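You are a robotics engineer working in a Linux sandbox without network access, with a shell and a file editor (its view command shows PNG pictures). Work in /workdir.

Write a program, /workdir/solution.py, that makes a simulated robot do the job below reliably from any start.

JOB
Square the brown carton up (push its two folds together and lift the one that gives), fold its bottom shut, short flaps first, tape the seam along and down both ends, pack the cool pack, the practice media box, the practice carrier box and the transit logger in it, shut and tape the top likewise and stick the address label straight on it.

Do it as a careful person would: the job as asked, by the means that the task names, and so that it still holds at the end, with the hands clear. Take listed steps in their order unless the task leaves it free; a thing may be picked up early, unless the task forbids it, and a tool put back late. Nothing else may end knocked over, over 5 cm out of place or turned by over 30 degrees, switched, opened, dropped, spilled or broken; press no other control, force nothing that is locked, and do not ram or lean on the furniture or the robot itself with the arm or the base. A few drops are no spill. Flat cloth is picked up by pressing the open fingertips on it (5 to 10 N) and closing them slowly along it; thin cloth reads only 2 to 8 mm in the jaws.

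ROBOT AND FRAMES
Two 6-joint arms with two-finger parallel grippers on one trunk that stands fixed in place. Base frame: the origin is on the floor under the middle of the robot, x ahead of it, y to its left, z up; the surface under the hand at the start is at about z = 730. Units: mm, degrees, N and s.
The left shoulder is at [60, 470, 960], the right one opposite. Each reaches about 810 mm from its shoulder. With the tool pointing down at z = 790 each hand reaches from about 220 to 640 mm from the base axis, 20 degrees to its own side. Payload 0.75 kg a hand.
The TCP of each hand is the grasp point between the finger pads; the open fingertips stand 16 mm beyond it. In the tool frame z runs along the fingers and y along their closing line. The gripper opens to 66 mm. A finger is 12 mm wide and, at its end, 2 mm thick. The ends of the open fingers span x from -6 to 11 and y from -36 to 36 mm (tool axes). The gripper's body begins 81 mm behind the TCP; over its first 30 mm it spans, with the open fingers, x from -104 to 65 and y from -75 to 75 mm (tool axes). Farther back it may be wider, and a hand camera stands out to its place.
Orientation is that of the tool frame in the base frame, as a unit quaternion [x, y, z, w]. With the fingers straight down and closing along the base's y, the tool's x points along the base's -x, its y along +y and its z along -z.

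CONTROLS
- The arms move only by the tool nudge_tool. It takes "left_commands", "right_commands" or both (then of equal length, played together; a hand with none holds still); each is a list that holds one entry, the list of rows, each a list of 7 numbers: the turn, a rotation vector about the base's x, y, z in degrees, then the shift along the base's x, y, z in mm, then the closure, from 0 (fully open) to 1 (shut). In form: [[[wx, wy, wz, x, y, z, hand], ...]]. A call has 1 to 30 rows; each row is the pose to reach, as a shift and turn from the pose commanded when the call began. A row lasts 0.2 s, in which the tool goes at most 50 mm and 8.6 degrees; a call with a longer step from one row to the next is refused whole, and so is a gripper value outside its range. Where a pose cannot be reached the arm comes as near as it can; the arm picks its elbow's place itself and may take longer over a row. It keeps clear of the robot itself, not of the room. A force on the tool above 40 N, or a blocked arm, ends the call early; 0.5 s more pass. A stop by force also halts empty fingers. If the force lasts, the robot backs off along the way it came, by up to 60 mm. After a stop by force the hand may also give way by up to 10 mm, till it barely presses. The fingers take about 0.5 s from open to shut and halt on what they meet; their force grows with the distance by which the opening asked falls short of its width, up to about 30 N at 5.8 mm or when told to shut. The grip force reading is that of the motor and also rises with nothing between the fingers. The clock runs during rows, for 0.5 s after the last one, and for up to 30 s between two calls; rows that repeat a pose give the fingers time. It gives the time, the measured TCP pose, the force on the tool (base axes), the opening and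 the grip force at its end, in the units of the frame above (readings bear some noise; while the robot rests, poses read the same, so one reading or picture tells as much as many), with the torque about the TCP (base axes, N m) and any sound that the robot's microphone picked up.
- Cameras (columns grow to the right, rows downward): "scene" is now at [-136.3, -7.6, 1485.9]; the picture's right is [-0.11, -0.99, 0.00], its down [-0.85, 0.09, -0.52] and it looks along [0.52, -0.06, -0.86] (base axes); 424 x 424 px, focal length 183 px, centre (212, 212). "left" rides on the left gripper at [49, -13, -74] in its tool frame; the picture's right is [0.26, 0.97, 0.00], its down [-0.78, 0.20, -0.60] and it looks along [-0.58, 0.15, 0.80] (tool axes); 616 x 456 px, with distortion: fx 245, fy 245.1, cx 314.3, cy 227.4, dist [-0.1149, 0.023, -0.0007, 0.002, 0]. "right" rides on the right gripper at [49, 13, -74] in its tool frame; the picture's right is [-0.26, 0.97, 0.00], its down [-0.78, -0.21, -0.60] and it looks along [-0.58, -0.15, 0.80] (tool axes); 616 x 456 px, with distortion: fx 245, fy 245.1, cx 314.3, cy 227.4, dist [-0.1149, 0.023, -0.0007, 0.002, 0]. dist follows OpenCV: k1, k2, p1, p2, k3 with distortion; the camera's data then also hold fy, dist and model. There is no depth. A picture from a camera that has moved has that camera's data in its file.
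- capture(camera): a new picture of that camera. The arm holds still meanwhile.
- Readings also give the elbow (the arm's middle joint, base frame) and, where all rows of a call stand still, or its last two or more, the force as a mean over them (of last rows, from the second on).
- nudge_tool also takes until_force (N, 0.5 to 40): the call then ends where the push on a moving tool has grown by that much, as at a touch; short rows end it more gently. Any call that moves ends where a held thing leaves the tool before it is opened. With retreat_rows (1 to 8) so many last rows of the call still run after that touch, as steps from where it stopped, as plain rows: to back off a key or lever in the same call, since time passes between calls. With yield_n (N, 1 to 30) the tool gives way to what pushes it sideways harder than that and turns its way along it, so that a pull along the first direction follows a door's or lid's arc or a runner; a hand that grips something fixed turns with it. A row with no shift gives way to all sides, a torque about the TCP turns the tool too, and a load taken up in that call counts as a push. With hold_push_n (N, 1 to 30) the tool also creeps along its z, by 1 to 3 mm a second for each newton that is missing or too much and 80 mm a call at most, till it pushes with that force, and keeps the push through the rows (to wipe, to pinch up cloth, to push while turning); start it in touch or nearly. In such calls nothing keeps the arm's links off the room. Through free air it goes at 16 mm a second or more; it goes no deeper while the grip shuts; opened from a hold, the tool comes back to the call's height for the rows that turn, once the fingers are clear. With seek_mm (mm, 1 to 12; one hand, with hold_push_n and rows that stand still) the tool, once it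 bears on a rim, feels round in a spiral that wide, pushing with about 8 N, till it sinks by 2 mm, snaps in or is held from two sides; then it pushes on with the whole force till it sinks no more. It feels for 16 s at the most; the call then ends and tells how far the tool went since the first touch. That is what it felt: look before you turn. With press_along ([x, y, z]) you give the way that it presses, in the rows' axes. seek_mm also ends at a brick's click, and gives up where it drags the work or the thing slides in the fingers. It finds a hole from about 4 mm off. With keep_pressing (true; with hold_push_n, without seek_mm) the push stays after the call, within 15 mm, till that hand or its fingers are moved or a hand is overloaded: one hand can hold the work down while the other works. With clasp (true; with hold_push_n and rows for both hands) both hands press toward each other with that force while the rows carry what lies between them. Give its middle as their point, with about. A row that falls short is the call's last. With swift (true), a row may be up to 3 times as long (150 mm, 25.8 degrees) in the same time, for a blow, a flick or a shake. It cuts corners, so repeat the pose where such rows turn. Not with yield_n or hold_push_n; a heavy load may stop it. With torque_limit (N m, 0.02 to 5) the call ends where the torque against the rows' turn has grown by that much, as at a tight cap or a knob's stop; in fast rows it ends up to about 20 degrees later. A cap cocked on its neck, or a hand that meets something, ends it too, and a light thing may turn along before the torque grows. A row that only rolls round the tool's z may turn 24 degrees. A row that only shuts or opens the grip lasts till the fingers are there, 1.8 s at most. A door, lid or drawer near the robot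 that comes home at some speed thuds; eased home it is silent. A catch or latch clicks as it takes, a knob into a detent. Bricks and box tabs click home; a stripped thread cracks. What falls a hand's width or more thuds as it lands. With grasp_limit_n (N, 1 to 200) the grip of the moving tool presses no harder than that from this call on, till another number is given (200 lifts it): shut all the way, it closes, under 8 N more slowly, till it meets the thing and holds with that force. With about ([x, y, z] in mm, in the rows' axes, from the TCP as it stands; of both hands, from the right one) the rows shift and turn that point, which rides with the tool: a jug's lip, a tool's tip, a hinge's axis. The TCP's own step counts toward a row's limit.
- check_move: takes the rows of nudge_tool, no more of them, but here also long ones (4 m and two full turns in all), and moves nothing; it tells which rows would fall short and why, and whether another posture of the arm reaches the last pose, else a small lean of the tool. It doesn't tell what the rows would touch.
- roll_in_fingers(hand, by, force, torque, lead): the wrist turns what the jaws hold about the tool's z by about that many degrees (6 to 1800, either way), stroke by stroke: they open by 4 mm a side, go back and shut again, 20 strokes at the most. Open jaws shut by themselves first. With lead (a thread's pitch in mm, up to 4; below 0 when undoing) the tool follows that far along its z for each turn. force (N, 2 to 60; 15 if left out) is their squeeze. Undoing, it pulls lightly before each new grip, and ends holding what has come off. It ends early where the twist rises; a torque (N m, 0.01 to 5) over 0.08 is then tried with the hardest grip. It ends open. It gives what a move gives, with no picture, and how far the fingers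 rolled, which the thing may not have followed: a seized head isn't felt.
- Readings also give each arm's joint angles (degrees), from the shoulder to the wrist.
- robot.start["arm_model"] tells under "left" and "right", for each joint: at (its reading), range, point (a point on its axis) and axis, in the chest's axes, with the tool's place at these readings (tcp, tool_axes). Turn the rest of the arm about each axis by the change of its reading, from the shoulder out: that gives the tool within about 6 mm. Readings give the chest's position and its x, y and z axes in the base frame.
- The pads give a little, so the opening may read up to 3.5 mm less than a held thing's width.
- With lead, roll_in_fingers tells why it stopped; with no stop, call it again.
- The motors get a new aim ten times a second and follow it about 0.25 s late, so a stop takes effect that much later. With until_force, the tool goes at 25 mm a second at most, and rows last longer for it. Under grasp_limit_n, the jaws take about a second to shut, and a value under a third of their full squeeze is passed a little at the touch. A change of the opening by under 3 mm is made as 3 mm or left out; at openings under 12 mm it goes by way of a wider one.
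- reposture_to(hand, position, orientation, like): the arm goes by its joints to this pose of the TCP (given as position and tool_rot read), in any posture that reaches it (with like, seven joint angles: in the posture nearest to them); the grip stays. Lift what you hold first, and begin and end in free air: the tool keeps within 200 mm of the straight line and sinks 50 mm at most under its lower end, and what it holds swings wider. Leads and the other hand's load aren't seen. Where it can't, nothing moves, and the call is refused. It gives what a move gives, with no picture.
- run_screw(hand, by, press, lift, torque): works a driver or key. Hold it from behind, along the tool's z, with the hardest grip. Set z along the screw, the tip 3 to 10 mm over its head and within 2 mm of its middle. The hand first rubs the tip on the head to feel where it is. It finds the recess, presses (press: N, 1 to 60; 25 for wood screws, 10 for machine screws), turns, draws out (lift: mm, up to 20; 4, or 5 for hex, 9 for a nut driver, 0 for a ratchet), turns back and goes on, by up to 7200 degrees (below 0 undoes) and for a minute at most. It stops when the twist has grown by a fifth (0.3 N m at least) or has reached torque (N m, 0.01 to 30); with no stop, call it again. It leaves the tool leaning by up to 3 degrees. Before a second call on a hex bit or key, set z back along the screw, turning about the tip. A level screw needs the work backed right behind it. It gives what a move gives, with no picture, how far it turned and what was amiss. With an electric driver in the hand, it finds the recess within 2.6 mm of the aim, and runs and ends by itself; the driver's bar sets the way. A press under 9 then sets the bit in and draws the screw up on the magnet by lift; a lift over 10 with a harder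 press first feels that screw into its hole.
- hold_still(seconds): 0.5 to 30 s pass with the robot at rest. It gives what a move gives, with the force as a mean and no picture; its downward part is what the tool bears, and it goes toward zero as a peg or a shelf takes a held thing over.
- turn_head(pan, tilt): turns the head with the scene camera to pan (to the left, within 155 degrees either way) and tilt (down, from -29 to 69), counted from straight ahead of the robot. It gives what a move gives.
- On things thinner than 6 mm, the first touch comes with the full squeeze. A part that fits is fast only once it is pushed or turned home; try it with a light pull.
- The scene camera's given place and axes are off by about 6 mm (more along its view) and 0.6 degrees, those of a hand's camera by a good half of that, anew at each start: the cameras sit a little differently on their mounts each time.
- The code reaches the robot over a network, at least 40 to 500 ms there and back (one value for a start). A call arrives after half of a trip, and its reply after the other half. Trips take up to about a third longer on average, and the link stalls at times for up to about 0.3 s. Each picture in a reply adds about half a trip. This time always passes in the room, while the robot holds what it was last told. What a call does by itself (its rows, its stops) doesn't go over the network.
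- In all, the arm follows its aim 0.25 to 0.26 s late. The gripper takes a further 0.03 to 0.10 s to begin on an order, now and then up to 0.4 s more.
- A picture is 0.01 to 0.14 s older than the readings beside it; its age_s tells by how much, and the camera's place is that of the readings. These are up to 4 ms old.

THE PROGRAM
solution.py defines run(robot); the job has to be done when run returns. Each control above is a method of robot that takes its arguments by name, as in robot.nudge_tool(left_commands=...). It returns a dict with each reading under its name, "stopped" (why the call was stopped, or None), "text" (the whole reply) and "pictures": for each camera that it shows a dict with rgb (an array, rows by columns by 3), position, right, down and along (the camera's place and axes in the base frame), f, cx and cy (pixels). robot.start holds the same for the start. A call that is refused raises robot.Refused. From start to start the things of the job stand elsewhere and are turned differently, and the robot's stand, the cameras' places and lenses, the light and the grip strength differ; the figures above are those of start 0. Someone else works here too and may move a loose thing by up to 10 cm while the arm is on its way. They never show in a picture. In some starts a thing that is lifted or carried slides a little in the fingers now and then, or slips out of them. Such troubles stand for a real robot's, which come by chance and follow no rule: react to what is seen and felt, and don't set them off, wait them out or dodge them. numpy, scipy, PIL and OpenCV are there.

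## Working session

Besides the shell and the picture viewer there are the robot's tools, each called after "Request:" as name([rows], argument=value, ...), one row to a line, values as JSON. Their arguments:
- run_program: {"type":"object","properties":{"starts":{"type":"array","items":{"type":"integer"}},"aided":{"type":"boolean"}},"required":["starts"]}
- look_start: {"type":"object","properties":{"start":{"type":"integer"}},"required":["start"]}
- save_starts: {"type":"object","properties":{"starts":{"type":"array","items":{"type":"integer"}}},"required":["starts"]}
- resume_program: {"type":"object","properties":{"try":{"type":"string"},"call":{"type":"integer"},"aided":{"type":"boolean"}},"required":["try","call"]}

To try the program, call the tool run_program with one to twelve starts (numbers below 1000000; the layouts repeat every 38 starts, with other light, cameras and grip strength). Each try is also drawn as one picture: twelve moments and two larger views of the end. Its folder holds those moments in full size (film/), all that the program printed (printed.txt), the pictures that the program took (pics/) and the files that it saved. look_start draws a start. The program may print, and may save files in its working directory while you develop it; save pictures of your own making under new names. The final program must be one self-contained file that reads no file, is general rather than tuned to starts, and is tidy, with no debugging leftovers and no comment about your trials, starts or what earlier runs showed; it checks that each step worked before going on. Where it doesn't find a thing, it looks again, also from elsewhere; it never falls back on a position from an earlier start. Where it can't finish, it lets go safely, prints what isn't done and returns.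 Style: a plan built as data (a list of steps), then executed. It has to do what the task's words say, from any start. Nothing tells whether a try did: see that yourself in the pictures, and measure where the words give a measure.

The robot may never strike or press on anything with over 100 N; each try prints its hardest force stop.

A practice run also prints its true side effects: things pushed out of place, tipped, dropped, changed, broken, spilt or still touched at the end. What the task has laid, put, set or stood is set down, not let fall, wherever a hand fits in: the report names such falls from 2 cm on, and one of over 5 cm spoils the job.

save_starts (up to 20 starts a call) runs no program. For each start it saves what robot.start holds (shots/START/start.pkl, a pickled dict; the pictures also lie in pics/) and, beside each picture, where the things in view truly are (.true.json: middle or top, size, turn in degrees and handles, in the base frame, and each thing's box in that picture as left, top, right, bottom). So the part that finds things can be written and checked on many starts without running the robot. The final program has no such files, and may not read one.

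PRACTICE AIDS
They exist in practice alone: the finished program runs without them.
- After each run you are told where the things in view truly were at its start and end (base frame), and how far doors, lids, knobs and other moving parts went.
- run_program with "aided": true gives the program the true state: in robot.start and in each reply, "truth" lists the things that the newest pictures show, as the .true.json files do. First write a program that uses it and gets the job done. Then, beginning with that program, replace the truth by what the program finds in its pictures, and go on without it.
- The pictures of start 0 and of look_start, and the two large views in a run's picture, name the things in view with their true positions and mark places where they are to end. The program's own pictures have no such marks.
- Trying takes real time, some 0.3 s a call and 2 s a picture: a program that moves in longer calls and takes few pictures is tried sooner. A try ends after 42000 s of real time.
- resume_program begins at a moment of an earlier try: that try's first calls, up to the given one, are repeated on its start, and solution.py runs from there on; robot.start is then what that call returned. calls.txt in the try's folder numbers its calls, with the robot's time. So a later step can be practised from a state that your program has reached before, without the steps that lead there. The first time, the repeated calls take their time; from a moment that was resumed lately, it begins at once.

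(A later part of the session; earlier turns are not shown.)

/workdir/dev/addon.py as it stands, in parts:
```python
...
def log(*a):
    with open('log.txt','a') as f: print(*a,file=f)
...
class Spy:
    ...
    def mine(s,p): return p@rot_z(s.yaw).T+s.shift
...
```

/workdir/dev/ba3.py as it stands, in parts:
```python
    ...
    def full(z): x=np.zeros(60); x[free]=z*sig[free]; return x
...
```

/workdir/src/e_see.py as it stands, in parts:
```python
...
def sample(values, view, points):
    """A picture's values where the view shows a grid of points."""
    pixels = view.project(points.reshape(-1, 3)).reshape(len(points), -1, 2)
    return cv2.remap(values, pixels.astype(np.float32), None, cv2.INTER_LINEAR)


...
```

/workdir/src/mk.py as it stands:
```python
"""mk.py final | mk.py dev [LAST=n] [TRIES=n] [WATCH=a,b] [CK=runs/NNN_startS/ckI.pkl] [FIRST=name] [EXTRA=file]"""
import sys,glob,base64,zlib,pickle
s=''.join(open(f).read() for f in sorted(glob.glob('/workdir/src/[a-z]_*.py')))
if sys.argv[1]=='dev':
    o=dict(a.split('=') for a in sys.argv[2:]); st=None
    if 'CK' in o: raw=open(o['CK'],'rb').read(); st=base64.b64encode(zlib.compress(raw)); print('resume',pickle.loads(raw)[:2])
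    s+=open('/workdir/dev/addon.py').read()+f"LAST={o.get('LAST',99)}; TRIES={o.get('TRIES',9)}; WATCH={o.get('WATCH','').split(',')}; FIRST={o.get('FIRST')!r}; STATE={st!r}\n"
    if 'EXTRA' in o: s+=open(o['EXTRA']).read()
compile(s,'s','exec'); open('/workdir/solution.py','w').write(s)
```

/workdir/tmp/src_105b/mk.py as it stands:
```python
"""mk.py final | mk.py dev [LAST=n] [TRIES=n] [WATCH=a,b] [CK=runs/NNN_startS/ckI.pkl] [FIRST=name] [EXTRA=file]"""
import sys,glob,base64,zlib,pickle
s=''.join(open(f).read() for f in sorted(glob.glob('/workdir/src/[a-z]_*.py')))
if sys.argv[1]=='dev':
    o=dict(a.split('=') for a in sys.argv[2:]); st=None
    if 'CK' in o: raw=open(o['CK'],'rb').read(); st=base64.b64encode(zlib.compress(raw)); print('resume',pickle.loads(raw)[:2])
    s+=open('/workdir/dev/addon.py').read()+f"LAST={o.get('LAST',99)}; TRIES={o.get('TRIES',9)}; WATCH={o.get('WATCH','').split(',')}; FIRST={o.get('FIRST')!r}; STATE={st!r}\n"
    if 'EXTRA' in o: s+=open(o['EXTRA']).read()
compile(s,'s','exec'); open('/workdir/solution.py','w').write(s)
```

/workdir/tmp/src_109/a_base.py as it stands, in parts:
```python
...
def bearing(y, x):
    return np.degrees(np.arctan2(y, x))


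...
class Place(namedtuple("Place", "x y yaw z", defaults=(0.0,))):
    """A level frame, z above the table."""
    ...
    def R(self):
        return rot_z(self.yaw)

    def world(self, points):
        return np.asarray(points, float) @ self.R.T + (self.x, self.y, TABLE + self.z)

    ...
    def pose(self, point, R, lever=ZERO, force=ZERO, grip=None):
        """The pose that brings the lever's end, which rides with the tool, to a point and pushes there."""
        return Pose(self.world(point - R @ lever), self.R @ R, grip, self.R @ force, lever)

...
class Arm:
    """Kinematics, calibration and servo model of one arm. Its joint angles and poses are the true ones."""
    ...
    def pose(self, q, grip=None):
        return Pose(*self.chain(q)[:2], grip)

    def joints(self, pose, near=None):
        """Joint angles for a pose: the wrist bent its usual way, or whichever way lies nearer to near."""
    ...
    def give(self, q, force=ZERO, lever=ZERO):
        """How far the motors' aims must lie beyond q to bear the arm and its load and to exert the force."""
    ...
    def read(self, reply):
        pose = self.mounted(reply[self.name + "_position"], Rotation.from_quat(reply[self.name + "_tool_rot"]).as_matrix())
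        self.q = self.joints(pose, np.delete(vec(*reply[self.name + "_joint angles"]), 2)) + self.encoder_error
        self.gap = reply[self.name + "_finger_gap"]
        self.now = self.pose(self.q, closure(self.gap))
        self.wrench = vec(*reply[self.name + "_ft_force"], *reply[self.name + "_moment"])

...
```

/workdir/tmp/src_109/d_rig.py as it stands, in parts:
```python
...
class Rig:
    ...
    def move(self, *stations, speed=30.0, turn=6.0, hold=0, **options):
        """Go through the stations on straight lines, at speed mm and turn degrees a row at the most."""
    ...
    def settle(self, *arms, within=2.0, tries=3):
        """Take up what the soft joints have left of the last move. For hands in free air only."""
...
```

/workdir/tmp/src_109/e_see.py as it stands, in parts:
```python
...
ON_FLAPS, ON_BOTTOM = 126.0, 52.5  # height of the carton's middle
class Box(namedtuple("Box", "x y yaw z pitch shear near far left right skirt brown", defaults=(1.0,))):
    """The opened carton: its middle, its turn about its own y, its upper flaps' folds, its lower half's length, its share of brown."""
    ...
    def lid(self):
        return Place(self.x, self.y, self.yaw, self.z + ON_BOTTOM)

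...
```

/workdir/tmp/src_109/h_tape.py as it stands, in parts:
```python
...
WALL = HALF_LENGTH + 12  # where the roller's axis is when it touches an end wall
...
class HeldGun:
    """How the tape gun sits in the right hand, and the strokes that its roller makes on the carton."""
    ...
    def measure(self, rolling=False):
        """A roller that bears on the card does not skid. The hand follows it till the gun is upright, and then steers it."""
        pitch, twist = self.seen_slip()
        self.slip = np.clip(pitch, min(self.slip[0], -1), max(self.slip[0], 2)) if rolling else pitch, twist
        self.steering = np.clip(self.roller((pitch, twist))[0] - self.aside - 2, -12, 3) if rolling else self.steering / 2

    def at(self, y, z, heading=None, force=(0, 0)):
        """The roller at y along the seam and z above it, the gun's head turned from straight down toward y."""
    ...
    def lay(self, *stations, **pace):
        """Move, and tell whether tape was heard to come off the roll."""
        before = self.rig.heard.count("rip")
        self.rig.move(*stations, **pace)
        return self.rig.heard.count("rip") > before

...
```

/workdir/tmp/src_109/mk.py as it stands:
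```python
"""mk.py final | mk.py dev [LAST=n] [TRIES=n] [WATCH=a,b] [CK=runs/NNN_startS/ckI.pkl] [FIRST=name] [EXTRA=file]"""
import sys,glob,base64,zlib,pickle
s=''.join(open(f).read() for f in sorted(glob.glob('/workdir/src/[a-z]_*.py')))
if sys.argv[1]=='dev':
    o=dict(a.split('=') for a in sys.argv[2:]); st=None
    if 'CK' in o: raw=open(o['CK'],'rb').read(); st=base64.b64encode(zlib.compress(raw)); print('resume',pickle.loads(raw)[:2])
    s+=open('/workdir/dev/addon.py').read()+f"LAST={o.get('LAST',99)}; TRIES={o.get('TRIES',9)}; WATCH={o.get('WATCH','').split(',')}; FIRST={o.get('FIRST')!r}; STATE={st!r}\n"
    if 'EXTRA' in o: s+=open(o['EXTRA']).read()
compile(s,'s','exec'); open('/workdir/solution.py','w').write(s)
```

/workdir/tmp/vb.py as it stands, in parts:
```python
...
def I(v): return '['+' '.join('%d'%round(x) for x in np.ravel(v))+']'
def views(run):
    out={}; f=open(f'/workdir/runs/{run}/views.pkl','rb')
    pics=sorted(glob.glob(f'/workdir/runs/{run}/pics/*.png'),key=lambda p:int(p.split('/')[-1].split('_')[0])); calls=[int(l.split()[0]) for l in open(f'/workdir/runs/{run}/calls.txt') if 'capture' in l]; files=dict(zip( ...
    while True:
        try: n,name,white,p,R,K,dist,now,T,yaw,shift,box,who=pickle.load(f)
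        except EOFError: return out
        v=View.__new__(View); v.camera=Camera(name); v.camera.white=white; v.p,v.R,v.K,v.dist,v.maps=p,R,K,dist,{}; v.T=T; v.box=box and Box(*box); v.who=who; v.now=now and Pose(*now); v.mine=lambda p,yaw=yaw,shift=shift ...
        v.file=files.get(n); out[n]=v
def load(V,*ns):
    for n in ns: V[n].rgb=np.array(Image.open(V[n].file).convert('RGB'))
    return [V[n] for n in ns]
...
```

```bash
cd /workdir && ls runs | grep ^109; grep -n "up_the_end\|^==\|!!" runs/109_start119/log.txt | sed -n 1,40p | cut -c1-220; echo; grep -n "up_the_end\|^== 17\|!!" runs/109_start56/log.txt | sed -n 5,40p | cut -c1-220
```

```text
109_start115
109_start118
109_start119
109_start120
109_start122
109_start128
109_start56
109_start76
109_start78
109_start86
109_start88
109_start95
1:== 0 calibrate and find the things call 0 clock 0 03:33:00
10:== 1 open the flat carton call 26 clock 36 03:33:54
67:== 2 square it up call 103 clock 130 03:35:44
83:== 3 stand it bottom up call 125 clock 163 03:36:26
95:== 4 fold the short bottom flaps call 145 clock 189 03:36:57
107:== 5 fold the far bottom flap call 161 clock 208 03:37:19
126:== 6 fold the near bottom flap call 182 clock 245 03:37:58
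137:== 7 tape the bottom call 195 clock 267 03:38:20
171:244 344 m up_the_end:1658 l[-3 69 1]e[-1 0 -1]F[-1 0 22] r[29 -181 150]e[1 1 5]g19  roller[4 -140 -45] 
172:246 345 s up_the_end:1659 l[-3 69 1]e[-1 -1 -1] r[28 -182 145]e[0 0 0]g19  roller[0 -143 -51] 
173:247 348 m up_the_end:1660 l[-3 69 1]e[-1 -1 -1] r[26 -155 147]e[-1 9 2]g20  roller[-1 -118 -48] 
174:248 351 m up_the_end:1661 l[-3 69 1]e[-1 -1 -1]F[-1 2 22] r[26 -152 185]e[-2 12 -1]g21  roller[-4 -113 -9] 
175:249 352 m up_the_end:1658 l[-3 69 1]e[-1 -1 -1] r[23 -183 148]e[0 -1 3]g19  roller[-2 -142 -47] 
176:251 354 s up_the_end:1659 l[-3 69 1]e[-1 -1 -1] r[23 -183 143]e[0 -1 -2]g19  roller[-4 -143 -52] 
177:252 357 m up_the_end:1660 l[-3 69 1]e[-1 -1 -1]F[-3 3 22] r[23 -151 146]e[-1 9 1]g20  roller[-4 -115 -49] 
178:253 360 m up_the_end:1661 l[-3 69 1]e[-1 -1 -1] r[23 -148 185]e[-1 11 -2]g21  roller[-8 -110 -10] 
179:254 361 m up_the_end:1658 l[-3 69 1]e[-1 -1 -1] r[32 -183 147]e[0 -1 2]g19  roller[6 -142 -48] 
180:255 362 s up_the_end:1659 l[-3 69 1]e[-1 -1 -1] r[32 -180 145]e[0 1 0]g19  roller[4 -143 -51] 
181:256 365 m up_the_end:1660 l[-3 69 1]e[-1 -1 -1] r[31 -145 145]e[-1 11 0]g21  roller[1 -109 -51] 
182:257 368 m up_the_end:1661 l[-3 69 1]e[-1 -1 -1]F[-3 3 22] r[31 -141 183]e[-1 15 -4]g22  roller[-1 -103 -12] 
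186:!! no tape comes off the gun
228:319 481 m up_the_end:1658 l[-1 71 1]e[-2 0 0] r[9 -180 149]e[1 0 5]g20  roller[4 -140 -44] 
229:320 482 s up_the_end:1659 l[-1 71 1]e[-2 0 0] r[8 -179 142]e[0 0 -2]g20  roller[0 -142 -52] 
230:321 484 m up_the_end:1660 l[-1 71 1]e[-2 0 0] r[6 -152 144]e[-1 10 0]g20  roller[-3 -117 -51] 
231:322 487 m up_the_end:1661 l[-1 71 1]e[-2 0 0] r[6 -149 182]e[-2 13 -4]g21  roller[-6 -112 -12] 
232:323 489 m up_the_end:1658 l[-1 71 1]e[-2 0 0] r[4 -180 144]e[0 -1 0]g20  roller[-4 -142 -50] 
233:323 489 s up_the_end:1659 l[-1 71 1]e[-2 0 0] r[4 -180 144]e[0 -1 0]g20  roller[-4 -142 -50] 
234:324 492 m up_the_end:1660 l[-1 71 1]e[-2 0 0] r[2 -148 144]e[-1 9 0]g21  roller[-7 -113 -51] 
235:325 494 m up_the_end:1661 l[-1 71 1]e[-2 0 0]F[-2 5 22] r[2 -146 183]e[-2 12 -3]g21  roller[-10 -109 -12] 
236:326 496 m up_the_end:1658 l[-1 71 1]e[-2 0 0] r[12 -180 144]e[0 -1 0]g20  roller[4 -142 -50] 
237:326 496 s up_the_end:1659 l[-1 71 1]e[-2 0 0] r[12 -180 144]e[0 -1 0]g20  roller[4 -142 -50] 
238:327 499 m up_the_end:1660 l[-1 71 1]e[-2 0 0]F[-1 5 22] r[10 -144 144]e[-2 10 0]g21  roller[1 -109 -51] 
239:328 502 m up_the_end:1661 l[-1 71 1]e[-2 0 0]F[-2 4 22] r[10 -140 182]e[-2 14 -4]g22 rip roller[-3 -104 -12] 
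315:== 8 turn the carton over call 409 clock 626 03:46:39
328:== 9 spread the top flaps call 428 clock 661 03:47:30
338:== 10 pack the cool pack call 441 clock 681 03:47:50
360:== 11 pack the practice media box call 466 clock 713 03:48:23
382:== 12 pack the practice carrier box call 489 clock 744 03:49:00
404:== 13 pack the transit logger call 514 clock 774 03:49:33
426:== 14 fold the short top flaps call 538 clock 804 03:50:08

386:== 17 tape the top call 502 clock 716 03:48:15
420:552 792 m up_the_end:1658 l[-3 71 4]e[-4 0 2]F[-5 5 24] r[30 -178 146]e[0 2 3]g19  roller[2 -138 -47] 
421:553 793 s up_the_end:1659 l[-3 71 4]e[-4 0 2]F[-5 5 22] r[29 -180 143]e[0 0 0]g19  roller[0 -141 -50] 
422:554 796 m up_the_end:1660 l[-3 71 4]e[-4 0 2]F[-6 8 23] r[29 -153 143]e[0 9 0]g21 rip roller[-1 -117 -50] 
423:555 799 m up_the_end:1661 l[-3 71 4]e[-4 0 2]F[-6 6 24] r[29 -150 184]e[0 11 -1]g21  roller[-1 -113 -9] 
424:556 800 m up_the_end:1658 l[-3 71 4]e[-4 0 2]F[-5 6 24] r[24 -182 145]e[-1 -2 2]g19  roller[-4 -142 -48] 
425:557 801 s up_the_end:1659 l[-3 71 4]e[-4 0 2]F[-5 6 23] r[25 -179 141]e[0 1 -2]g19  roller[-6 -142 -52] 
426:558 804 m up_the_end:1660 l[-3 71 4]e[-4 0 2]F[-5 7 24] r[26 -148 143]e[1 9 0]g21 snap, rip roller[-4 -113 -51] 
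427:559 807 m up_the_end:1661 l[-3 71 4]e[-4 0 2]F[-5 7 23] r[27 -145 182]e[2 12 -3]g21  roller[-6 -111 -12] 
428:560 808 m up_the_end:1658 l[-3 71 4]e[-4 0 2]F[-3 6 22] r[34 -180 141]e[1 0 -2]g19  roller[4 -142 -52] 
429:560 808 s up_the_end:1659 l[-3 71 4]e[-4 0 2]F[-3 6 22] r[34 -180 141]e[1 0 -2]g19  roller[4 -142 -52] 
430:561 811 m up_the_end:1660 l[-3 71 4]e[-4 0 2]F[-5 6 23] r[34 -145 143]e[1 8 0]g21  roller[4 -113 -51] 
431:562 814 m up_the_end:1661 l[-3 71 4]e[-4 0 2]F[-6 7 23] r[33 -143 183]e[0 11 -2]g21  roller[0 -109 -10] 
435:!! no tape comes off the gun
477:622 924 m up_the_end:1658 l[-4 70 4]e[-4 -1 2]F[-4 7 23] r[32 -181 146]e[2 -1 4]g19  roller[5 -142 -46] 
478:623 924 s up_the_end:1659 l[-4 70 4]e[-4 -1 2]F[-4 7 23] r[31 -180 141]e[1 0 -1]g19  roller[0 -140 -51] 
479:624 927 m up_the_end:1660 l[-4 70 4]e[-4 -1 2]F[-4 8 23] r[30 -151 141]e[-1 11 -1]g21 rip roller[-3 -113 -51] 
480:625 930 m up_the_end:1661 l[-4 70 4]e[-4 -1 2]F[-4 7 23] r[29 -149 182]e[-2 13 -2]g21  roller[-5 -112 -10] 
481:626 931 m up_the_end:1658 l[-4 70 4]e[-4 -1 2]F[-5 6 23] r[25 -179 141]e[-2 2 -1]g19  roller[-6 -138 -50] 
482:628 933 s up_the_end:1659 l[-4 70 4]e[-4 -1 2]F[-4 6 24] r[27 -181 142]e[0 -1 -1]g19  roller[-3 -141 -50] 
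483:629 936 m up_the_end:1660 l[-4 70 4]e[-4 -1 2]F[-4 8 22] r[28 -151 148]e[1 7 6]g21  roller[-1 -114 -45] 
484:630 939 m up_the_end:1661 l[-4 70 4]e[-4 -1 2]F[-5 8 23] r[27 -148 187]e[0 10 3]g21  roller[-5 -111 -5] 
485:631 940 m up_the_end:1658 l[-4 70 4]e[-4 -1 2]F[-4 5 23] r[37 -182 147]e[2 -2 4]g19  roller[8 -141 -45] 
486:632 941 s up_the_end:1659 l[-4 70 4]e[-4 -1 2]F[-4 6 22] r[35 -182 144]e[0 -1 1]g19  roller[5 -143 -49] 
487:633 944 m up_the_end:1660 l[-4 70 4]e[-4 -1 2]F[-4 7 23] r[34 -145 143]e[-1 9 1]g21  roller[4 -110 -50] 
488:634 947 m up_the_end:1661 l[-4 70 4]e[-4 -1 2]F[-5 7 23] r[32 -142 182]e[-3 12 -2]g21  roller[-1 -106 -10] 
492:!! no tape comes off the gun
534:695 1058 m up_the_end:1658 l[1 72 4]e[1 2 2]F[-3 5 24]b[0 -3 6 -3 -5 2] r[25 -182 140]e[1 2 3]g20  roller[4 -137 -47] 
535:696 1058 s up_the_end:1659 l[1 72 4]e[1 2 2]F[-3 6 24]b[0 -3 6 -3 -5 2] r[24 -183 135]e[0 1 -2]g20  roller[-1 -141 -52] 
536:697 1061 m up_the_end:1660 l[1 72 4]e[1 2 2]F[-4 6 24]b[0 -3 6 -3 -5 2] r[22 -157 138]e[-2 9 1]g21 rip roller[-4 -117 -50] 
537:698 1064 m up_the_end:1661 l[1 72 4]e[1 2 2]F[-4 6 25]b[0 -3 6 -3 -5 2] r[21 -154 181]e[-3 12 2]g21 rip, rip roller[-5 -115 -7] 
607:!! stopped in row 18 (right hand): the force on the tool passed its limit at 40 N
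638:822 1258 m up_the_end:1658 l[2 77 4]e[1 2 2]F[-5 7 21]b[-1 -5 6 -1 -1 1] r[30 -185 149]e[0 0 4]g19  roller[2 -141 -46] 
639:823 1259 s up_the_end:1659 l[2 77 4]e[1 2 2]F[-6 7 22]b[-1 -5 6 -1 -1 1] r[30 -185 144]e[-1 0 -1]g19  roller[-1 -141 -51] 
640:824 1262 m up_the_end:1660 l[2 77 4]e[1 2 2]F[-5 8 22]b[-1 -5 6 -1 -1 1] r[31 -155 146]e[1 11 1]g20 rip roller[0 -115 -50] 
641:825 1264 m up_the_end:1661 l[2 77 4]e[1 2 2]F[-5 8 23]b[-1 -5 6 -1 -1 1] r[32 -153 185]e[1 14 -2]g20 rip roller[0 -112 -10] 
```

```bash
cd /workdir && cat src/e_see.py
```

```text
# ---------------------------------------------------------------- finding things in pictures

TINTS = {"brown": (4, 0.085), "pale orange": (4, 0.085), "orange": (0, 0.16), "yellow": (27, 0.14), "pale green": (97, 0.035),
         "green": (110, 0.13), "blue": (-179, 0.14), "shiny blue": (-179, 0.08)}  # hue, and the saturation from which it counts
BURNT = 246
# A part's faces show its cue, but for so many last ones, the holes. Print or blur may hide all but the share that is due.
Part = namedtuple("Part", "cue weight faces holes due", defaults=(0, 1.0))


def channels(view):
    """Red, green and blue relative to the table. Where brown or blue is burnt out, its likely colour is restored."""
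    rgb = cv2.GaussianBlur(view.rgb.astype(np.float32), (0, 0), 0.6)
    (r, g, b), (burnt_r, burnt_g, burnt_b) = np.moveaxis(rgb / view.camera.white, 2, 0), np.moveaxis(rgb > BURNT, 2, 0)
    brown = burnt_r & (0.4 * g < b) & (b < 0.82 * g)
    g = np.where(brown & burnt_g, np.maximum(g, 1.5 * b), g)
    r = np.where(brown, np.maximum(r, 1.25 * g), r)
    b = np.where(burnt_b & (r < 0.7 * g), np.maximum(b, 1.45 * g), b)
    return np.float32([r, g, b])


def colours(view):
    """Hue, saturation and relative brightness of each pixel."""
    if "colours" not in view.maps:
        r, g, b = channels(view)
        u, v, level = r - b, (2 * g - r - b) / 3 ** 0.5, np.maximum(np.maximum(r, g), b)
        light = float(np.percentile(level[::4, ::4], 88) * (1 + 0.6 * (view.rgb[::4, ::4] > BURNT).mean()))
        view.maps["colours"] = bearing(v, u), np.hypot(u, v) / (r + g + b + 0.02), level / light
    return view.maps["colours"]


def evidence(view, cue):
    """For each pixel: 1 where it shows the cue, -1 where it doesn't, 0 where it is too dark to tell."""
    if cue not in view.maps:
        hue, saturation, level = colours(view)
        lit, burnt = np.clip((level - 0.38) / 0.15, 0, 1), view.rgb > BURNT
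        if cue == "light":
            shown = np.clip((level - 0.65) / 0.25, -1, 1)
        elif cue == "print":
            detail = cv2.morphologyEx(level, cv2.MORPH_BLACKHAT, np.ones((7, 7)))
            shown = np.clip(cv2.blur(detail, (7, 7)) / 0.04 - 1, np.where(burnt[..., 2], -0.1, -0.6), 1) * lit
        else:
            centre, half = TINTS[cue]
            if "orange" in cue:
                hue = np.where(burnt[..., 0], hue - np.clip(hue, 0, 30), hue)
            if "pale" in cue:
                lit = lit * ~burnt[..., 1]
            kin = np.clip((max(24, 1.1 / half) - abs((hue - centre + 180) % 360 - 180)) / 10, 0, 1)
            shown = np.clip((saturation * kin - half) / min(half, 0.14), -1, 1)
            shown = shown * np.where(shown > 0, np.clip((level - 0.1) / 0.1, 0, 1), lit)
        doubtful = "orange" in cue and view.camera.white.max() > BURNT
        view.maps[cue] = np.float32(shown * (0.3 if doubtful else 1))
    return view.maps[cue]


def sample(values, view, points):
    """A picture's values where the view shows a grid of points."""
    pixels = view.project(points.reshape(-1, 3)).reshape(len(points), -1, 2)
    return cv2.remap(values, pixels.astype(np.float32), None, cv2.INTER_LINEAR)


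def table_colour(view):
    """The colour of white: the table's or, if that is burnt out, that of the greys in the picture."""
    pixels = view.project(skin((280, -560, TABLE), (620, 420, TABLE), 10)).round().astype(int)
    pixels = pixels[((pixels >= 0) & (pixels < view.rgb.shape[1::-1])).all(1)]
    samples = view.rgb[pixels[:, 1], pixels[:, 0]].astype(float)
    white = np.median(samples[samples.min(1) >= np.percentile(samples.min(1), 70)], axis=0)
    if white.max() < BURNT:
        return white
    greys = view.rgb[(view.rgb.max(2) < BURNT) & (view.rgb.min(2) > 30)].astype(float)
    return 300 * np.median(greys / greys.mean(1, keepdims=True), axis=0)


def outline(faces, pieces=4):
    """The faces with more points along their sides, so that they can bend with the lens."""
    shares = np.arange(pieces)[:, None] / pieces
    return (faces[:, :, None] * (1 - shares) + np.roll(faces, -1, 1)[:, :, None] * shares).reshape(len(faces), -1, 3)


class Window:
    """The evidence for a part in the region of one view where it may be."""

    def __init__(self, view, part, slack, size):
        self.view = view
        self.signs = [1] * (len(part.faces) - part.holes) + [-1] * part.holes
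        points = part.faces.reshape(-1, 3)
        distance = np.linalg.norm(points - view.p, axis=1).mean()
        pixels = view.project((points[:, None] + corners((-slack, -slack, 0), (slack, slack, slack))).reshape(-1, 3))
        shape = view.rgb.shape[1::-1]
        self.low, high = (np.clip(edge, 0, shape).astype(int) for edge in (pixels.min(0), pixels.max(0) + 1))
        self.usable = (high - self.low).min() > 6 and (points.mean(0) - view.p) @ view.R[:, 2] > 20
        if self.usable:
            region = evidence(view, part.cue)[self.low[1]:high[1], self.low[0]:high[0]]
            extent = np.maximum((high - self.low) * size // (high - self.low).max(), 2)
            self.evidence, self.zoom = cv2.resize(region, tuple(extent.tolist())), extent / (high - self.low)
            self.weight = part.weight * min(distance / view.K[0, 0], 1.6) ** 2 / self.zoom.prod()

    def cover(self, faces):
        pixels = (self.view.project(faces.reshape(-1, 3)) + 0.5 - self.low) * self.zoom - 0.5
        mask = np.zeros(self.evidence.shape, np.float32)
        for polygon, sign in zip((np.clip(pixels, -3000, 3000) * 16).astype(np.int32).reshape(len(faces), -1, 2), self.signs):
            cv2.fillPoly(mask, [polygon], sign, shift=4)
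        return mask

    def score(self, faces):
        return self.weight * cv2.sumElems(self.cover(faces) * self.evidence)[0]


def fit(model, guess, steps, views, pull=0.0, size=260):
    """The parameters with which the model's parts cover their cues best, and the share of the worst one that agrees.

    The search starts with the given steps; pull is what a step away from the guess costs, in square mm.
    """
    guess, steps = vec(*guess), vec(*steps)
    windows = [[window for window in (Window(view, part, 15 + 3 * steps[0], size) for view in views) if window.usable]
               for part in model(*guess)]

    def score(values):
        outlines = [outline(part.faces) for part in model(*values)]
        return (sum(window.score(faces) for faces, group in zip(outlines, windows) for window in group)
                - pull * abs((values - guess) / np.maximum(steps, 1e-9)).sum())

    best, top = guess, score(guess)
    for scale in (1, 0.5, 0.25, 0.12, 0.06):
        for _ in range(8):
            before = best
            for step in np.diag(steps * scale)[steps > 0]:
                for trial in (best + step, best - step):
                    value = score(trial)
                    if value > top:
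                        best, top = trial, value
                        break
            if best is before:
                break
            value = score(2 * best - before)
            if value > top:
                best, top = 2 * best - before, value
    shares = []
    for part, group in zip(model(*best), windows):
        for sign in (1, -1)[:1 + bool(part.holes)]:
            votes = [sign * window.weight * window.evidence[window.cover(outline(part.faces)) == sign] for window in group]
            shares.append(sum(vote.clip(0).sum() for vote in votes) / (part.due * sum(abs(vote).sum() for vote in votes) + 40))
    return best, min(shares)


def in_reach(x):
    return (210 < x) & (x < 675)


def search(thing, views):
    """The few places on the table where a thing's outline, seen from above, matches the views best."""
    cell = 4.0
    xs, ys = np.arange(140, 720, cell), np.arange(*thing.y_range, cell)
    grid = np.stack(np.meshgrid(xs, ys), -1).reshape(-1, 2)
    scores = np.ones((len(thing.yaws), 1)) * in_reach(grid[:, 0])
    for part in thing.parts:
        points = np.column_stack([grid, np.full(len(grid), TABLE + part.faces[..., 2].max())])
        plan = sum(sample(evidence(view, part.cue), view, points.reshape(len(ys), -1, 3)).clip(0) for view in views)
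        half = int(np.linalg.norm(part.faces[..., :2], axis=2).max() / cell) + 1.5
        for score, yaw in zip(scores, thing.yaws):
            stamp = np.zeros((int(8 * half),) * 2, np.float32)
            for left, face in zip(range(len(part.faces), 0, -1), part.faces @ rot_z(yaw).T):
                cv2.fillPoly(stamp, [((face[:, :2] / cell + half) * 4).astype(np.int32)], 1 if left > part.holes else -1)
            stamp = cv2.resize(stamp, None, fx=0.25, fy=0.25, interpolation=cv2.INTER_AREA)
            match = cv2.filter2D(plan, -1, stamp / stamp.clip(0).sum(), borderType=cv2.BORDER_CONSTANT).ravel()
            score *= (0.1 + match.clip(0)) ** (1 / len(thing.parts))
    enough = 0.6 * scores.max()
    for _ in range(5):
        turn, spot = np.unravel_index(scores.argmax(), scores.shape)
        if scores[turn, spot] >= enough:
            yield (*grid[spot], thing.yaws[turn])
        alike = cos_sin(np.subtract(thing.yaws, thing.yaws[turn]))[0] > 0
        scores[np.ix_(alike, np.linalg.norm(grid - grid[spot], axis=1) < 60)] = -np.inf


def locate(thing, views, last=None):
    """The place of a thing that lies on the table, or None. Where it was last seen has the benefit of the doubt."""
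    def rated(guess, pull=0.0, credit=1.0):
        (x, y, yaw), agreement = fit(thing.model, guess, (5, 5, 5), views, pull, size=170)
        if last and np.hypot(x - last.x, y - last.y) > 150:
            credit = 0.8
        return credit * agreement * in_reach(x) * (thing in ITEMS or abs(yaw) < 75), Place(x, y, yaw)

    fits = [rated(guess) for guess in search(thing, views)] + ([rated(last[:3], 12, 1.15)] if last else [])
    if thing in ITEMS:
        lookalikes = (90, 0), (180, 0), (180, 0.75 * thing.width)  # across, the other way round, and that about its stripe
        fits += [rated((*place.world(Y * aside)[:2], place.yaw + turn))
                 for place in filter(None, (max(fits)[1], last)) for turn, aside in lookalikes]
    agreement, place = max(fits)
    stayed = last and place.distance(last) < 10
    return place if agreement > thing.likeness * (0.7 if stayed else 1) else None


# ---------------------------------------------------------------- what the things look like

def rectangle(x0, x1, y0, y1, z):
    return np.array([[(x0, y0, z), (x1, y0, z), (x1, y1, z), (x0, y1, z)]], float)


def cuboid(x0, x1, y0, y1, z0, z1):
    low, high = rectangle(x0, x1, y0, y1, z0)[0], rectangle(x0, x1, y0, y1, z1)[0]
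    return np.array([high, *([low[k - 1], low[k], high[k], high[k - 1]] for k in range(4))])


def disc(x, y, z, radius):
    c, s = cos_sin(np.arange(0, 360, 22.5))
    return np.column_stack([x + radius * c, y + radius * s, np.full(len(c), z)])[None]


class Thing:
    """A rigid thing on the table: its looks, its bulk (pairs of corners), and where and how turned to seek it."""

    likeness = 0.62

    def __init__(self, name, parts, bulk, y_range, yaws):
        self.name, self.parts, self.bulk, self.y_range, self.yaws = name, parts, bulk, y_range, yaws

    def model(self, *place):
        return [part._replace(faces=Place(*place).world(part.faces)) for part in self.parts]

    def blocks(self, place):
        return [Block(place, low, high) for low, high in self.bulk]


class Item(Thing):
    """A thing to pack: a block of one tint, or with a printed white top that has a stripe along one side."""

    likeness = 0.36

    def __init__(self, name, length, width, height, tint, stripe=None):
        self.length, self.width, self.height = length, width, height
        x, y = length / 2, width / 2
        parts = [Part(tint, 1, cuboid(1 - x, x - 1, 1 - y, y - 1, 0, height - 1))]
        if stripe:
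            parts = [Part(stripe, 0.7, rectangle(2 - x, x - 2, 0.54 * y, y - 2, height), due=0.45),
                     Part(tint, 0.5, np.vstack([parts[0].faces[::2], rectangle(2 - x, x - 2, 2 - y, 0.54 * y, height)]), 1),
                     Part("print", 0.3, rectangle(-0.7 * x, 0.7 * x, -0.6 * y, 0.3 * y, height))]
        super().__init__(name, parts, [((-x, -y, 0), (x, y, height))], (-60, 680), range(0, 360 if stripe else 180, 12))


COOL_PACK = Item("cool pack", 100, 54, 24, "blue")
MEDIA_BOX = Item("practice media box", 90, 54, 38, "pale green", "green")
CARRIER_BOX = Item("practice carrier box", 100, 40, 26, "pale orange", "orange")
LOGGER = Item("transit logger", 68, 40, 18, "yellow")
ITEMS = COOL_PACK, MEDIA_BOX, CARRIER_BOX, LOGGER
GUN_HUB = 126, 26.5, 55
GUN = Thing("tape gun", [Part("shiny blue", 1, disc(*GUN_HUB, 36)), Part("blue", 1, cuboid(-59, 64, -9, 9, 16, 43))],
            [((-62, -11, 0), (70, 11, 45)), ((70, -28, 0), (178, 80, 58)), ((178, -56, 0), (244, 25, 56))],
            (-720, -100), range(-56, 57, 8))
LABEL = Thing("address label",
              [Part("blue", 2, rectangle(41, 57, -38, 38, 76), due=0.7), Part("print", 0.5, rectangle(-48, -30, -24, 24, 76), due=0.7),
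               Part("light", 0.5, np.vstack([rectangle(-25, 41, -38, 38, 76), rectangle(-25, 82, 38, 58, 76),
                                             rectangle(-25, 82, -58, -38, 76), rectangle(60, 82, -38, 38, 76)]), 3)],
              [((-34, -60, 0), (85, 60, 75))], (-860, -300), range(-60, 61, 10))
FLAT = Thing("flat carton", [Part("brown", 1, np.vstack([cuboid(-124, 124, -257, -38, 3, 11), cuboid(-122, 122, -38, 108, 2, 7)]))],
             [((-125, -258, 0), (125, 110, 13))], (-520, 420), range(-60, 61, 6))

HALF_WIDTH, HALF_LENGTH, HALF_HEIGHT, FLAP = 78.5, 113.5, 50.75, 74.0
FLAPS = "near", "far", "left", "right"
ON_FLAPS, ON_BOTTOM = 126.0, 52.5  # height of the carton's middle


class Box(namedtuple("Box", "x y yaw z pitch shear near far left right skirt brown", defaults=(1.0,))):
    """The opened carton: its middle, its turn about its own y, its upper flaps' folds, its lower half's length, its share of brown."""

    @property
    def middle(self):
        return Place(*self[:4])

    @property
    def rim(self):
        return Place(self.x, self.y, self.yaw, self.z + HALF_HEIGHT)

    @property
    def lid(self):
        return Place(self.x, self.y, self.yaw, self.z + ON_BOTTOM)

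    def resting(self):
        """No flap stays bent far outward. Lying on its side, the carton is the lower the more it is out of square."""
        box = self._replace(**{flap: max(getattr(self, flap), -30) for flap in FLAPS})
        return box._replace(z=HALF_WIDTH * cos_sin(self.shear)[0]) if self.pitch else box

    def faces(self):
        across, along = rot_z(self.shear) @ X * HALF_WIDTH, Y * HALF_LENGTH
        faces = []
        for middle, half, fold, top in ((-across, along, self.near, 51), (across, -along, self.far, 51),
                                        (along, across, self.left, 47), (-along, -across, self.right, 47)):
            c, s = cos_sin(fold)
            edge = np.array([middle - half, middle + half]) + Z * top
            faces.append([*edge, *(edge[::-1] - Z * (top + self.skirt))])
            faces.append([*edge, *(edge[::-1] + FLAP * (c * Z + s * unit(np.cross(half, Z))))])
        return np.array(faces) @ rot_y(self.pitch).T

    def block(self):
        points = self.faces().reshape(-1, 3)
        return Block(self.middle, points.min(0), points.max(0))

    def holds(self, place, margin=0.0):
        x, y, _ = abs(self.middle.local(place.world(ZERO)))
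        return x < HALF_WIDTH - margin and y < HALF_LENGTH - margin

    def or_else(self, other, views):
        """Whichever of two guesses the views bear out better."""
        def support(box):
            return sum(window.score(outline(box.middle.world(box.faces()))) for window in windows if window.usable)

        windows = [Window(view, Part("brown", 1, self.middle.world(self.faces())), 80, 260) for view in views]
        return max(self, other, key=support)

    def fitted(self, views, **steps):
        """The carton as the views show it, with its place and the named figures free, and how well it agrees."""
        def model(*values):
            trial = Box(*values).resting()
            return [Part("brown", 1, trial.middle.world(trial.faces()), due=self.brown)]

        box, steps = self, [{"x": 8, "y": 8, "yaw": 4, **steps}.get(field, 0) for field in self._fields]
        for _ in range(5):
            values, agreement = fit(model, box, steps, views, pull=6)
            box, before = Box(*values).resting(), box
            if box.middle.distance(before.middle) < 15:
                break
        return box, agreement
```

```bash
cd /workdir && cat tmp/vb.py; sed -n 137,170p runs/109_start119/log.txt | cut -c1-170; ls runs/109_start119/pics | awk 'NR%40==0' | head -20
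```

```text
import glob,pickle,sys
from PIL import Image
for f in sorted(glob.glob('/workdir/src/[a-z]_*.py')): exec(compile(open(f).read(),f,'exec'))
np.set_printoptions(precision=1,suppress=True,linewidth=200)
def I(v): return '['+' '.join('%d'%round(x) for x in np.ravel(v))+']'
def views(run):
    out={}; f=open(f'/workdir/runs/{run}/views.pkl','rb')
    pics=sorted(glob.glob(f'/workdir/runs/{run}/pics/*.png'),key=lambda p:int(p.split('/')[-1].split('_')[0])); calls=[int(l.split()[0]) for l in open(f'/workdir/runs/{run}/calls.txt') if 'capture' in l]; files=dict(zip(calls[::-1],pics[::-1]))
    while True:
        try: n,name,white,p,R,K,dist,now,T,yaw,shift,box,who=pickle.load(f)
        except EOFError: return out
        v=View.__new__(View); v.camera=Camera(name); v.camera.white=white; v.p,v.R,v.K,v.dist,v.maps=p,R,K,dist,{}; v.T=T; v.box=box and Box(*box); v.who=who; v.now=now and Pose(*now); v.mine=lambda p,yaw=yaw,shift=shift:np.asarray(p,float)@rot_z(yaw).T+shift
        v.file=files.get(n); out[n]=v
def load(V,*ns):
    for n in ns: V[n].rgb=np.array(Image.open(V[n].file).convert('RGB'))
    return [V[n] for n in ns]
def draw(vs,faces,out='/workdir/tmp/m.png',scale=1):
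    ims=[]
    for v in vs:
        im=v.rgb.copy()
        for F,col in zip(faces,[(255,0,0),(0,255,0),(0,0,255)]):
            for face in outline(F,8): cv2.polylines(im,[(v.project(face)*16).astype(np.int32)],True,col,1,cv2.LINE_AA,4)
        if v.camera.name!='scene': im=im[::-1,::-1]
        ims.append(np.pad(im,((0,456-len(im)),(0,0),(0,0))))
    Image.fromarray(cv2.resize(np.hstack(ims),None,fx=scale,fy=scale,interpolation=cv2.INTER_AREA)).save(out)
== 7 tape the bottom call 195 clock 267 03:38:20
196 273 t slide_box:1378 l[4 171 49]e[1 1 1] r[-4 -171 46]e[-1 0 -2]  
  box [371 19 10 126] s-1 [48 55 88 88] 0.98 T[372 21 10 126] p90 r-0 s-2 bb51 fb45 lb88 rb88
200 275 m slide_box:1378 l[2 137 -22]e[0 0 0] r[-3 -138 -23]e[-1 0 -1]  
  box [371 19 10 126] s-1 [48 55 88 88] 0.98 T[372 21 10 126] p90 r0 s-2 bb51 fb45 lb88 rb88
203 275 s slide_box:1378 l[2 137 -22]e[0 0 0] r[-3 -138 -23]e[-1 0 -1]  
204 277 m slide_box:1380 l[3 116 -22]e[1 1 1] r[-3 -115 -22]e[0 1 0]  
205 282 m slide_box:1381 l[-12 -27 -20]e[3 1 -1] r[19 -256 -19]e[-2 0 0]  
206 282 m slide_box:1382 l[-13 -28 -20]e[2 0 2] r[20 -257 -22]e[-1 -1 0]  
207 285 m slide_box:1383 l[-22 27 46]e[1 0 -1] r[29 -311 48]e[0 -1 0]  
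  box [402 -118 20 126] s-1 [48 55 88 88] 0.98 T[403 -115 21 126] p90 r-0 s-2 bb51 fb44 lb87 rb88
211 289 t tape_seam:1880 l[1 170 46]e[1 0 -1] r[-166 -318 75]e[1 -1 2]  
213 298 t tape_seam:1881 l[-3 71 96]e[0 1 -1] r[-166 -319 75]e[1 -1 2]  
  box [404 -119 21 126] s-1 [48 55 88 88] 0.98 T[403 -115 21 126] p90 r0 s-2 bb51 fb44 lb87 rb88
217 300 m tape_seam:1882 l[-1 70 65]e[2 0 1] r[-173 -314 75]e[1 -1 2]  
218 300 s tape_seam:1883 l[-3 70 64]e[-1 0 0] r[-173 -314 75]e[1 -1 2]  
219 304 m tape_seam:1884 l[-1 70 1]e[-1 0 -1]F[1 0 24] r[-173 -314 75]e[1 -1 2]  
  box [406 -118 21 126] s-1 [90 90 90 90] 0.98 T[407 -115 21 126] p90 r0 s-2 bb90 fb90 lb90 rb90
223 308 t take_gun:1762 l[378 -54 178]e[-1 -1 -1]F[0 0 23] r[395 -357 98]e[0 -1 -1]g38  
  find tape gun [346 -358 4] T[348 -357 3 29 0]
226 309 m take_gun:1762 l[378 -55 178]e[-1 -1 -1]F[1 0 25] r[394 -355 46]e[1 0 0]g38  
  find tape gun [346 -358 4] T[348 -357 3 29 0]
228 309 s take_gun:1762 l[378 -55 178]e[-1 -1 -1]F[1 0 25] r[394 -355 46]e[1 0 0]g38  
229 311 m take_gun:1762 l[378 -55 178]e[-1 -1 -1]F[0 0 24] r[392 -355 6]e[0 -1 0]g38  
  find tape gun [340 -358 4] T[348 -357 3 29 0]
231 311 s take_gun:1762 l[378 -55 178]e[-1 -1 -1]F[0 0 24] r[392 -355 6]e[0 -1 0]g38  
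232 313 m take_gun:1766 l[378 -55 178]e[-1 -1 -1]F[0 0 23] r[390 -356 -1]e[-2 -2 -2]g38  
233 314 m ease:532 l[-3 69 1]e[-1 0 -1]F[0 0 23] r[-102 -216 -178]e[0 0 0]g38  
234 315 m grip_gun:1748 l[-3 69 1]e[-1 0 -1]F[2 -1 22] r[-101 -216 -178]e[0 0 0]g20  
  gun [0.5 0. ] [0 0 -2] T[5 1 15 0 -1]
237 325 m take_gun:1769 l[379 -55 178]e[-1 -1 -1]F[0 0 23] r[180 -353 282]e[0 0 2]g19  roller[-232 -199 -67] 
239 333 t take_gun:1770 l[379 -55 178]e[-1 -1 -1]F[-1 2 23] r[314 -487 532]e[-1 0 3]g19  roller[-30 -310 326] 
241 341 t tape_seam:1888 l[-3 69 1]e[-1 0 -1]F[0 2 22] r[23 -195 261]e[0 0 4]g19  roller[2 -151 73] 
  gun [-0.8  1.6] [7 5 3] T[4 -1 12 2 0]
029_right.png
091_left.png
118_right.png
168_left.png
221_scene.png
255_right.png
329_right.png
397_right.png
452_right.png
506_scene.png
563_scene.png
627_scene.png
661_scene.png
722_right.png
778_right.png
832_right.png
888_right.png
948_right.png
```

```bash
cd /workdir && cat > tmp/g1.py <<'E'
exec(open('/workdir/tmp/vb.py').read())
ims=[]
for run in ('109_start119','109_start115'):
    V=views(run); ns=[n for n,v in V.items() if v.who[0]=='take_gun' and v.camera.name=='right'][:1]
    v,=load(V,*ns); t=v.T['blue tape gun']; o=v.mine(t['handles'][0]); P=Place(o[0],o[1],t['yaw']+bearing(*(v.mine((1,0,0))-v.mine((0,0,0)))[1::-1])); print(t)
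    xs,ys=np.arange(20,270,1/3),np.arange(90,-80,-1/3)
    g=np.stack([*np.meshgrid(xs,ys),np.full((len(ys),len(xs)),56.)],-1)
    im=sample(v.rgb,v,P.world(g))
    for x in range(50,260,50): cv2.line(im,(int((x-20)*3),0),(int((x-20)*3),10),(255,0,0))
    for y in (0,-45): cv2.line(im,(0,int((90-y)*3)),(750,int((90-y)*3)),(255,0,0))
    cv2.circle(im,(int((234-20)*3),int((90+33)*3)),36,(0,255,0))
    ims.append(im)
Image.fromarray(np.hstack(ims)).save('/workdir/tmp/m.png')
E
python3 tmp/g1.py
```

```text
{'name': 'blue tape gun', 'centre': [441.0, -334.0, 759.0], 'size': [307.0, 125.0, 58.0], 'yaw': 3.0, 'tilt': 0, 'foot_top_z': [730.0, 788.0], 'handles': [[348.0, -356.0, 759.0]]}
{'name': 'blue tape gun', 'centre': [426.0, -329.0, 759.0], 'size': [307.0, 125.0, 58.0], 'yaw': 20.0, 'tilt': 0, 'foot_top_z': [730.0, 788.0], 'handles': [[344.0, -377.0, 759.0]]}
```

View /workdir/tmp/m.png

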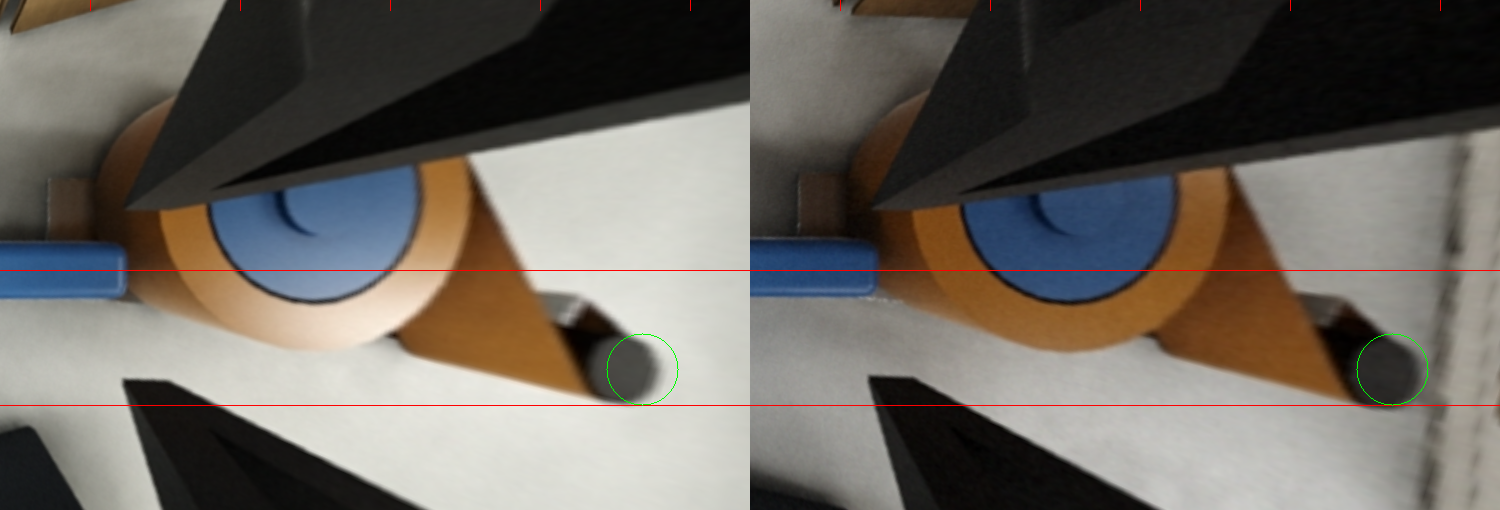

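```bash
cd /workdir && cat > tmp/g2.py <<'E'
exec(open('/workdir/tmp/vb.py').read())
import types
arm=Arm('right'); job=types.SimpleNamespace(rig=types.SimpleNamespace(right=arm))
for z0 in (ON_FLAPS,ON_BOTTOM):
  job.box=Box(404,-118,21,z0,0,0,90,90,90,90,50)
  gun=HeldGun(job)
  for hd in (3,-5,-10,-15):
    HEADINGS=(-100,-25,60,88,108,119),(hd,-5,-15,-24,-32,-38)
    for slip in (0,8):
      gun.slip=(slip,0); out=[]
      for y,z in ((-150,70),(-140,-50),(-122,-50),(-122,-8),(-124,26),(-101,12)):
        p=gun.at(y,z)[arm]; q=arm.joints(p); out.append(I(q[3:]))
      p=gun.at(-122,-30,force=(8,0))[arm]; q=arm.joints(p); d=arm.pose(q+arm.give(q,p.force,p.lever)-arm.give(q))
      print(z0,hd,slip,*out,'tip',I((d.tip-p.tip)@job.box.lid.R),'roller',I((d.p+d.R@p.lever-p.p-p.R@p.lever)@job.box.lid.R))
E
python3 tmp/g2.py
```

```text
126.0 3 0 [-143 15 -33] [-162 40 -10] [-156 41 -14] [-150 33 -21] [-144 26 -29] [-146 29 -27] tip [-2 24 0] roller [-5 33 3]
126.0 3 8 [-130 13 -45] [-160 37 -12] [-153 38 -17] [-146 30 -26] [-137 24 -36] [-140 27 -33] tip [-2 24 0] roller [-5 33 3]
126.0 -5 0 [-125 20 -57] [-152 41 -26] [-147 42 -29] [-140 35 -38] [-132 29 -47] [-134 32 -44] tip [-3 25 1] roller [-5 34 2]
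126.0 -5 8 [-113 19 -69] [-148 39 -29] [-142 40 -33] [-133 33 -44] [-124 28 -55] [-127 31 -51] tip [-3 24 0] roller [-5 35 2]
126.0 -10 0 [-119 23 -68] [-146 42 -35] [-141 44 -38] [-134 37 -48] [-127 32 -57] [-129 34 -53] tip [-4 25 1] roller [-5 35 1]
126.0 -10 8 [-108 23 -78] [-141 41 -39] [-136 42 -42] [-128 36 -53] [-119 32 -64] [-122 34 -60] tip [-4 25 1] roller [-5 36 1]
126.0 -15 0 [-115 26 -76] [-141 44 -43] [-137 45 -46] [-130 39 -56] [-123 35 -65] [-125 37 -62] tip [-5 26 1] roller [-4 35 1]
126.0 -15 8 [-106 27 -85] [-136 43 -47] [-132 45 -50] [-123 39 -61] [-115 35 -71] [-118 37 -67] tip [-5 25 1] roller [-4 36 1]
52.5 3 0 [-161 30 -13] [-166 57 -4] [-162 57 -6] [-159 48 -10] [-157 40 -14] [-157 44 -13] tip [-2 25 1] roller [-4 33 4]
52.5 3 8 [-157 26 -17] [-165 55 -5] [-160 55 -7] [-157 45 -12] [-153 38 -17] [-154 41 -16] tip [-2 25 1] roller [-4 33 4]
52.5 -5 0 [-148 31 -32] [-158 56 -16] [-154 57 -19] [-150 48 -24] [-147 42 -29] [-147 44 -28] tip [-3 26 2] roller [-3 34 3]
52.5 -5 8 [-142 29 -38] [-156 54 -18] [-151 55 -20] [-147 46 -27] [-142 40 -33] [-143 43 -31] tip [-3 25 2] roller [-3 34 3]
52.5 -10 0 [-141 33 -42] [-153 57 -24] [-149 57 -26] [-145 49 -32] [-142 43 -38] [-142 46 -36] tip [-3 26 2] roller [-3 35 3]
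52.5 -10 8 [-134 31 -49] [-150 55 -26] [-146 56 -28] [-141 48 -35] [-136 42 -42] [-138 44 -40] tip [-3 25 3] roller [-3 35 3]
52.5 -15 0 [-136 35 -52] [-149 57 -31] [-145 58 -33] [-141 51 -40] [-137 45 -46] [-138 47 -44] tip [-4 26 3] roller [-2 35 2]
52.5 -15 8 [-129 35 -58] [-145 56 -33] [-141 57 -35] [-136 50 -43] [-132 44 -50] [-133 46 -48] tip [-4 26 3] roller [-2 36 2]
```

```bash
cd /workdir && cat > tmp/x1.py <<'E'

def up_the_end(self, attempt):
    global HEADINGS
    for hd,forces in ((3,(4,6,8)),(-10,(2,4,6,8))):
        HEADINGS=(-114,-100, -25, 60, 88, 108, 119), (hd,3, -5, -15, -24, -32, -38)
        log('heading',hd)
        self.rig.move(self.at(-WALL - 16, -50), speed=12, turn=3)
        self.rig.settle(self.arm, within=3, tries=2)
        self.measure()
        for f in forces:
            self.rig.move(self.at(2 - WALL, -50, force=(f, 0)), speed=3)
        for z in (-36,-22,-8):
            self.lay(self.at(2 - WALL, z, force=(8, 0)), speed=4)
    raise SystemExit
HeldGun.up_the_end=up_the_end
_run=run
def run(robot):
    try: _run(robot)
    except SystemExit: pass
E
python3 src/mk.py dev CK=runs/109_start119/ck7.pkl WATCH=up_the_end EXTRA=tmp/x1.py
```

```text
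resume ('tape the bottom', 195)
```

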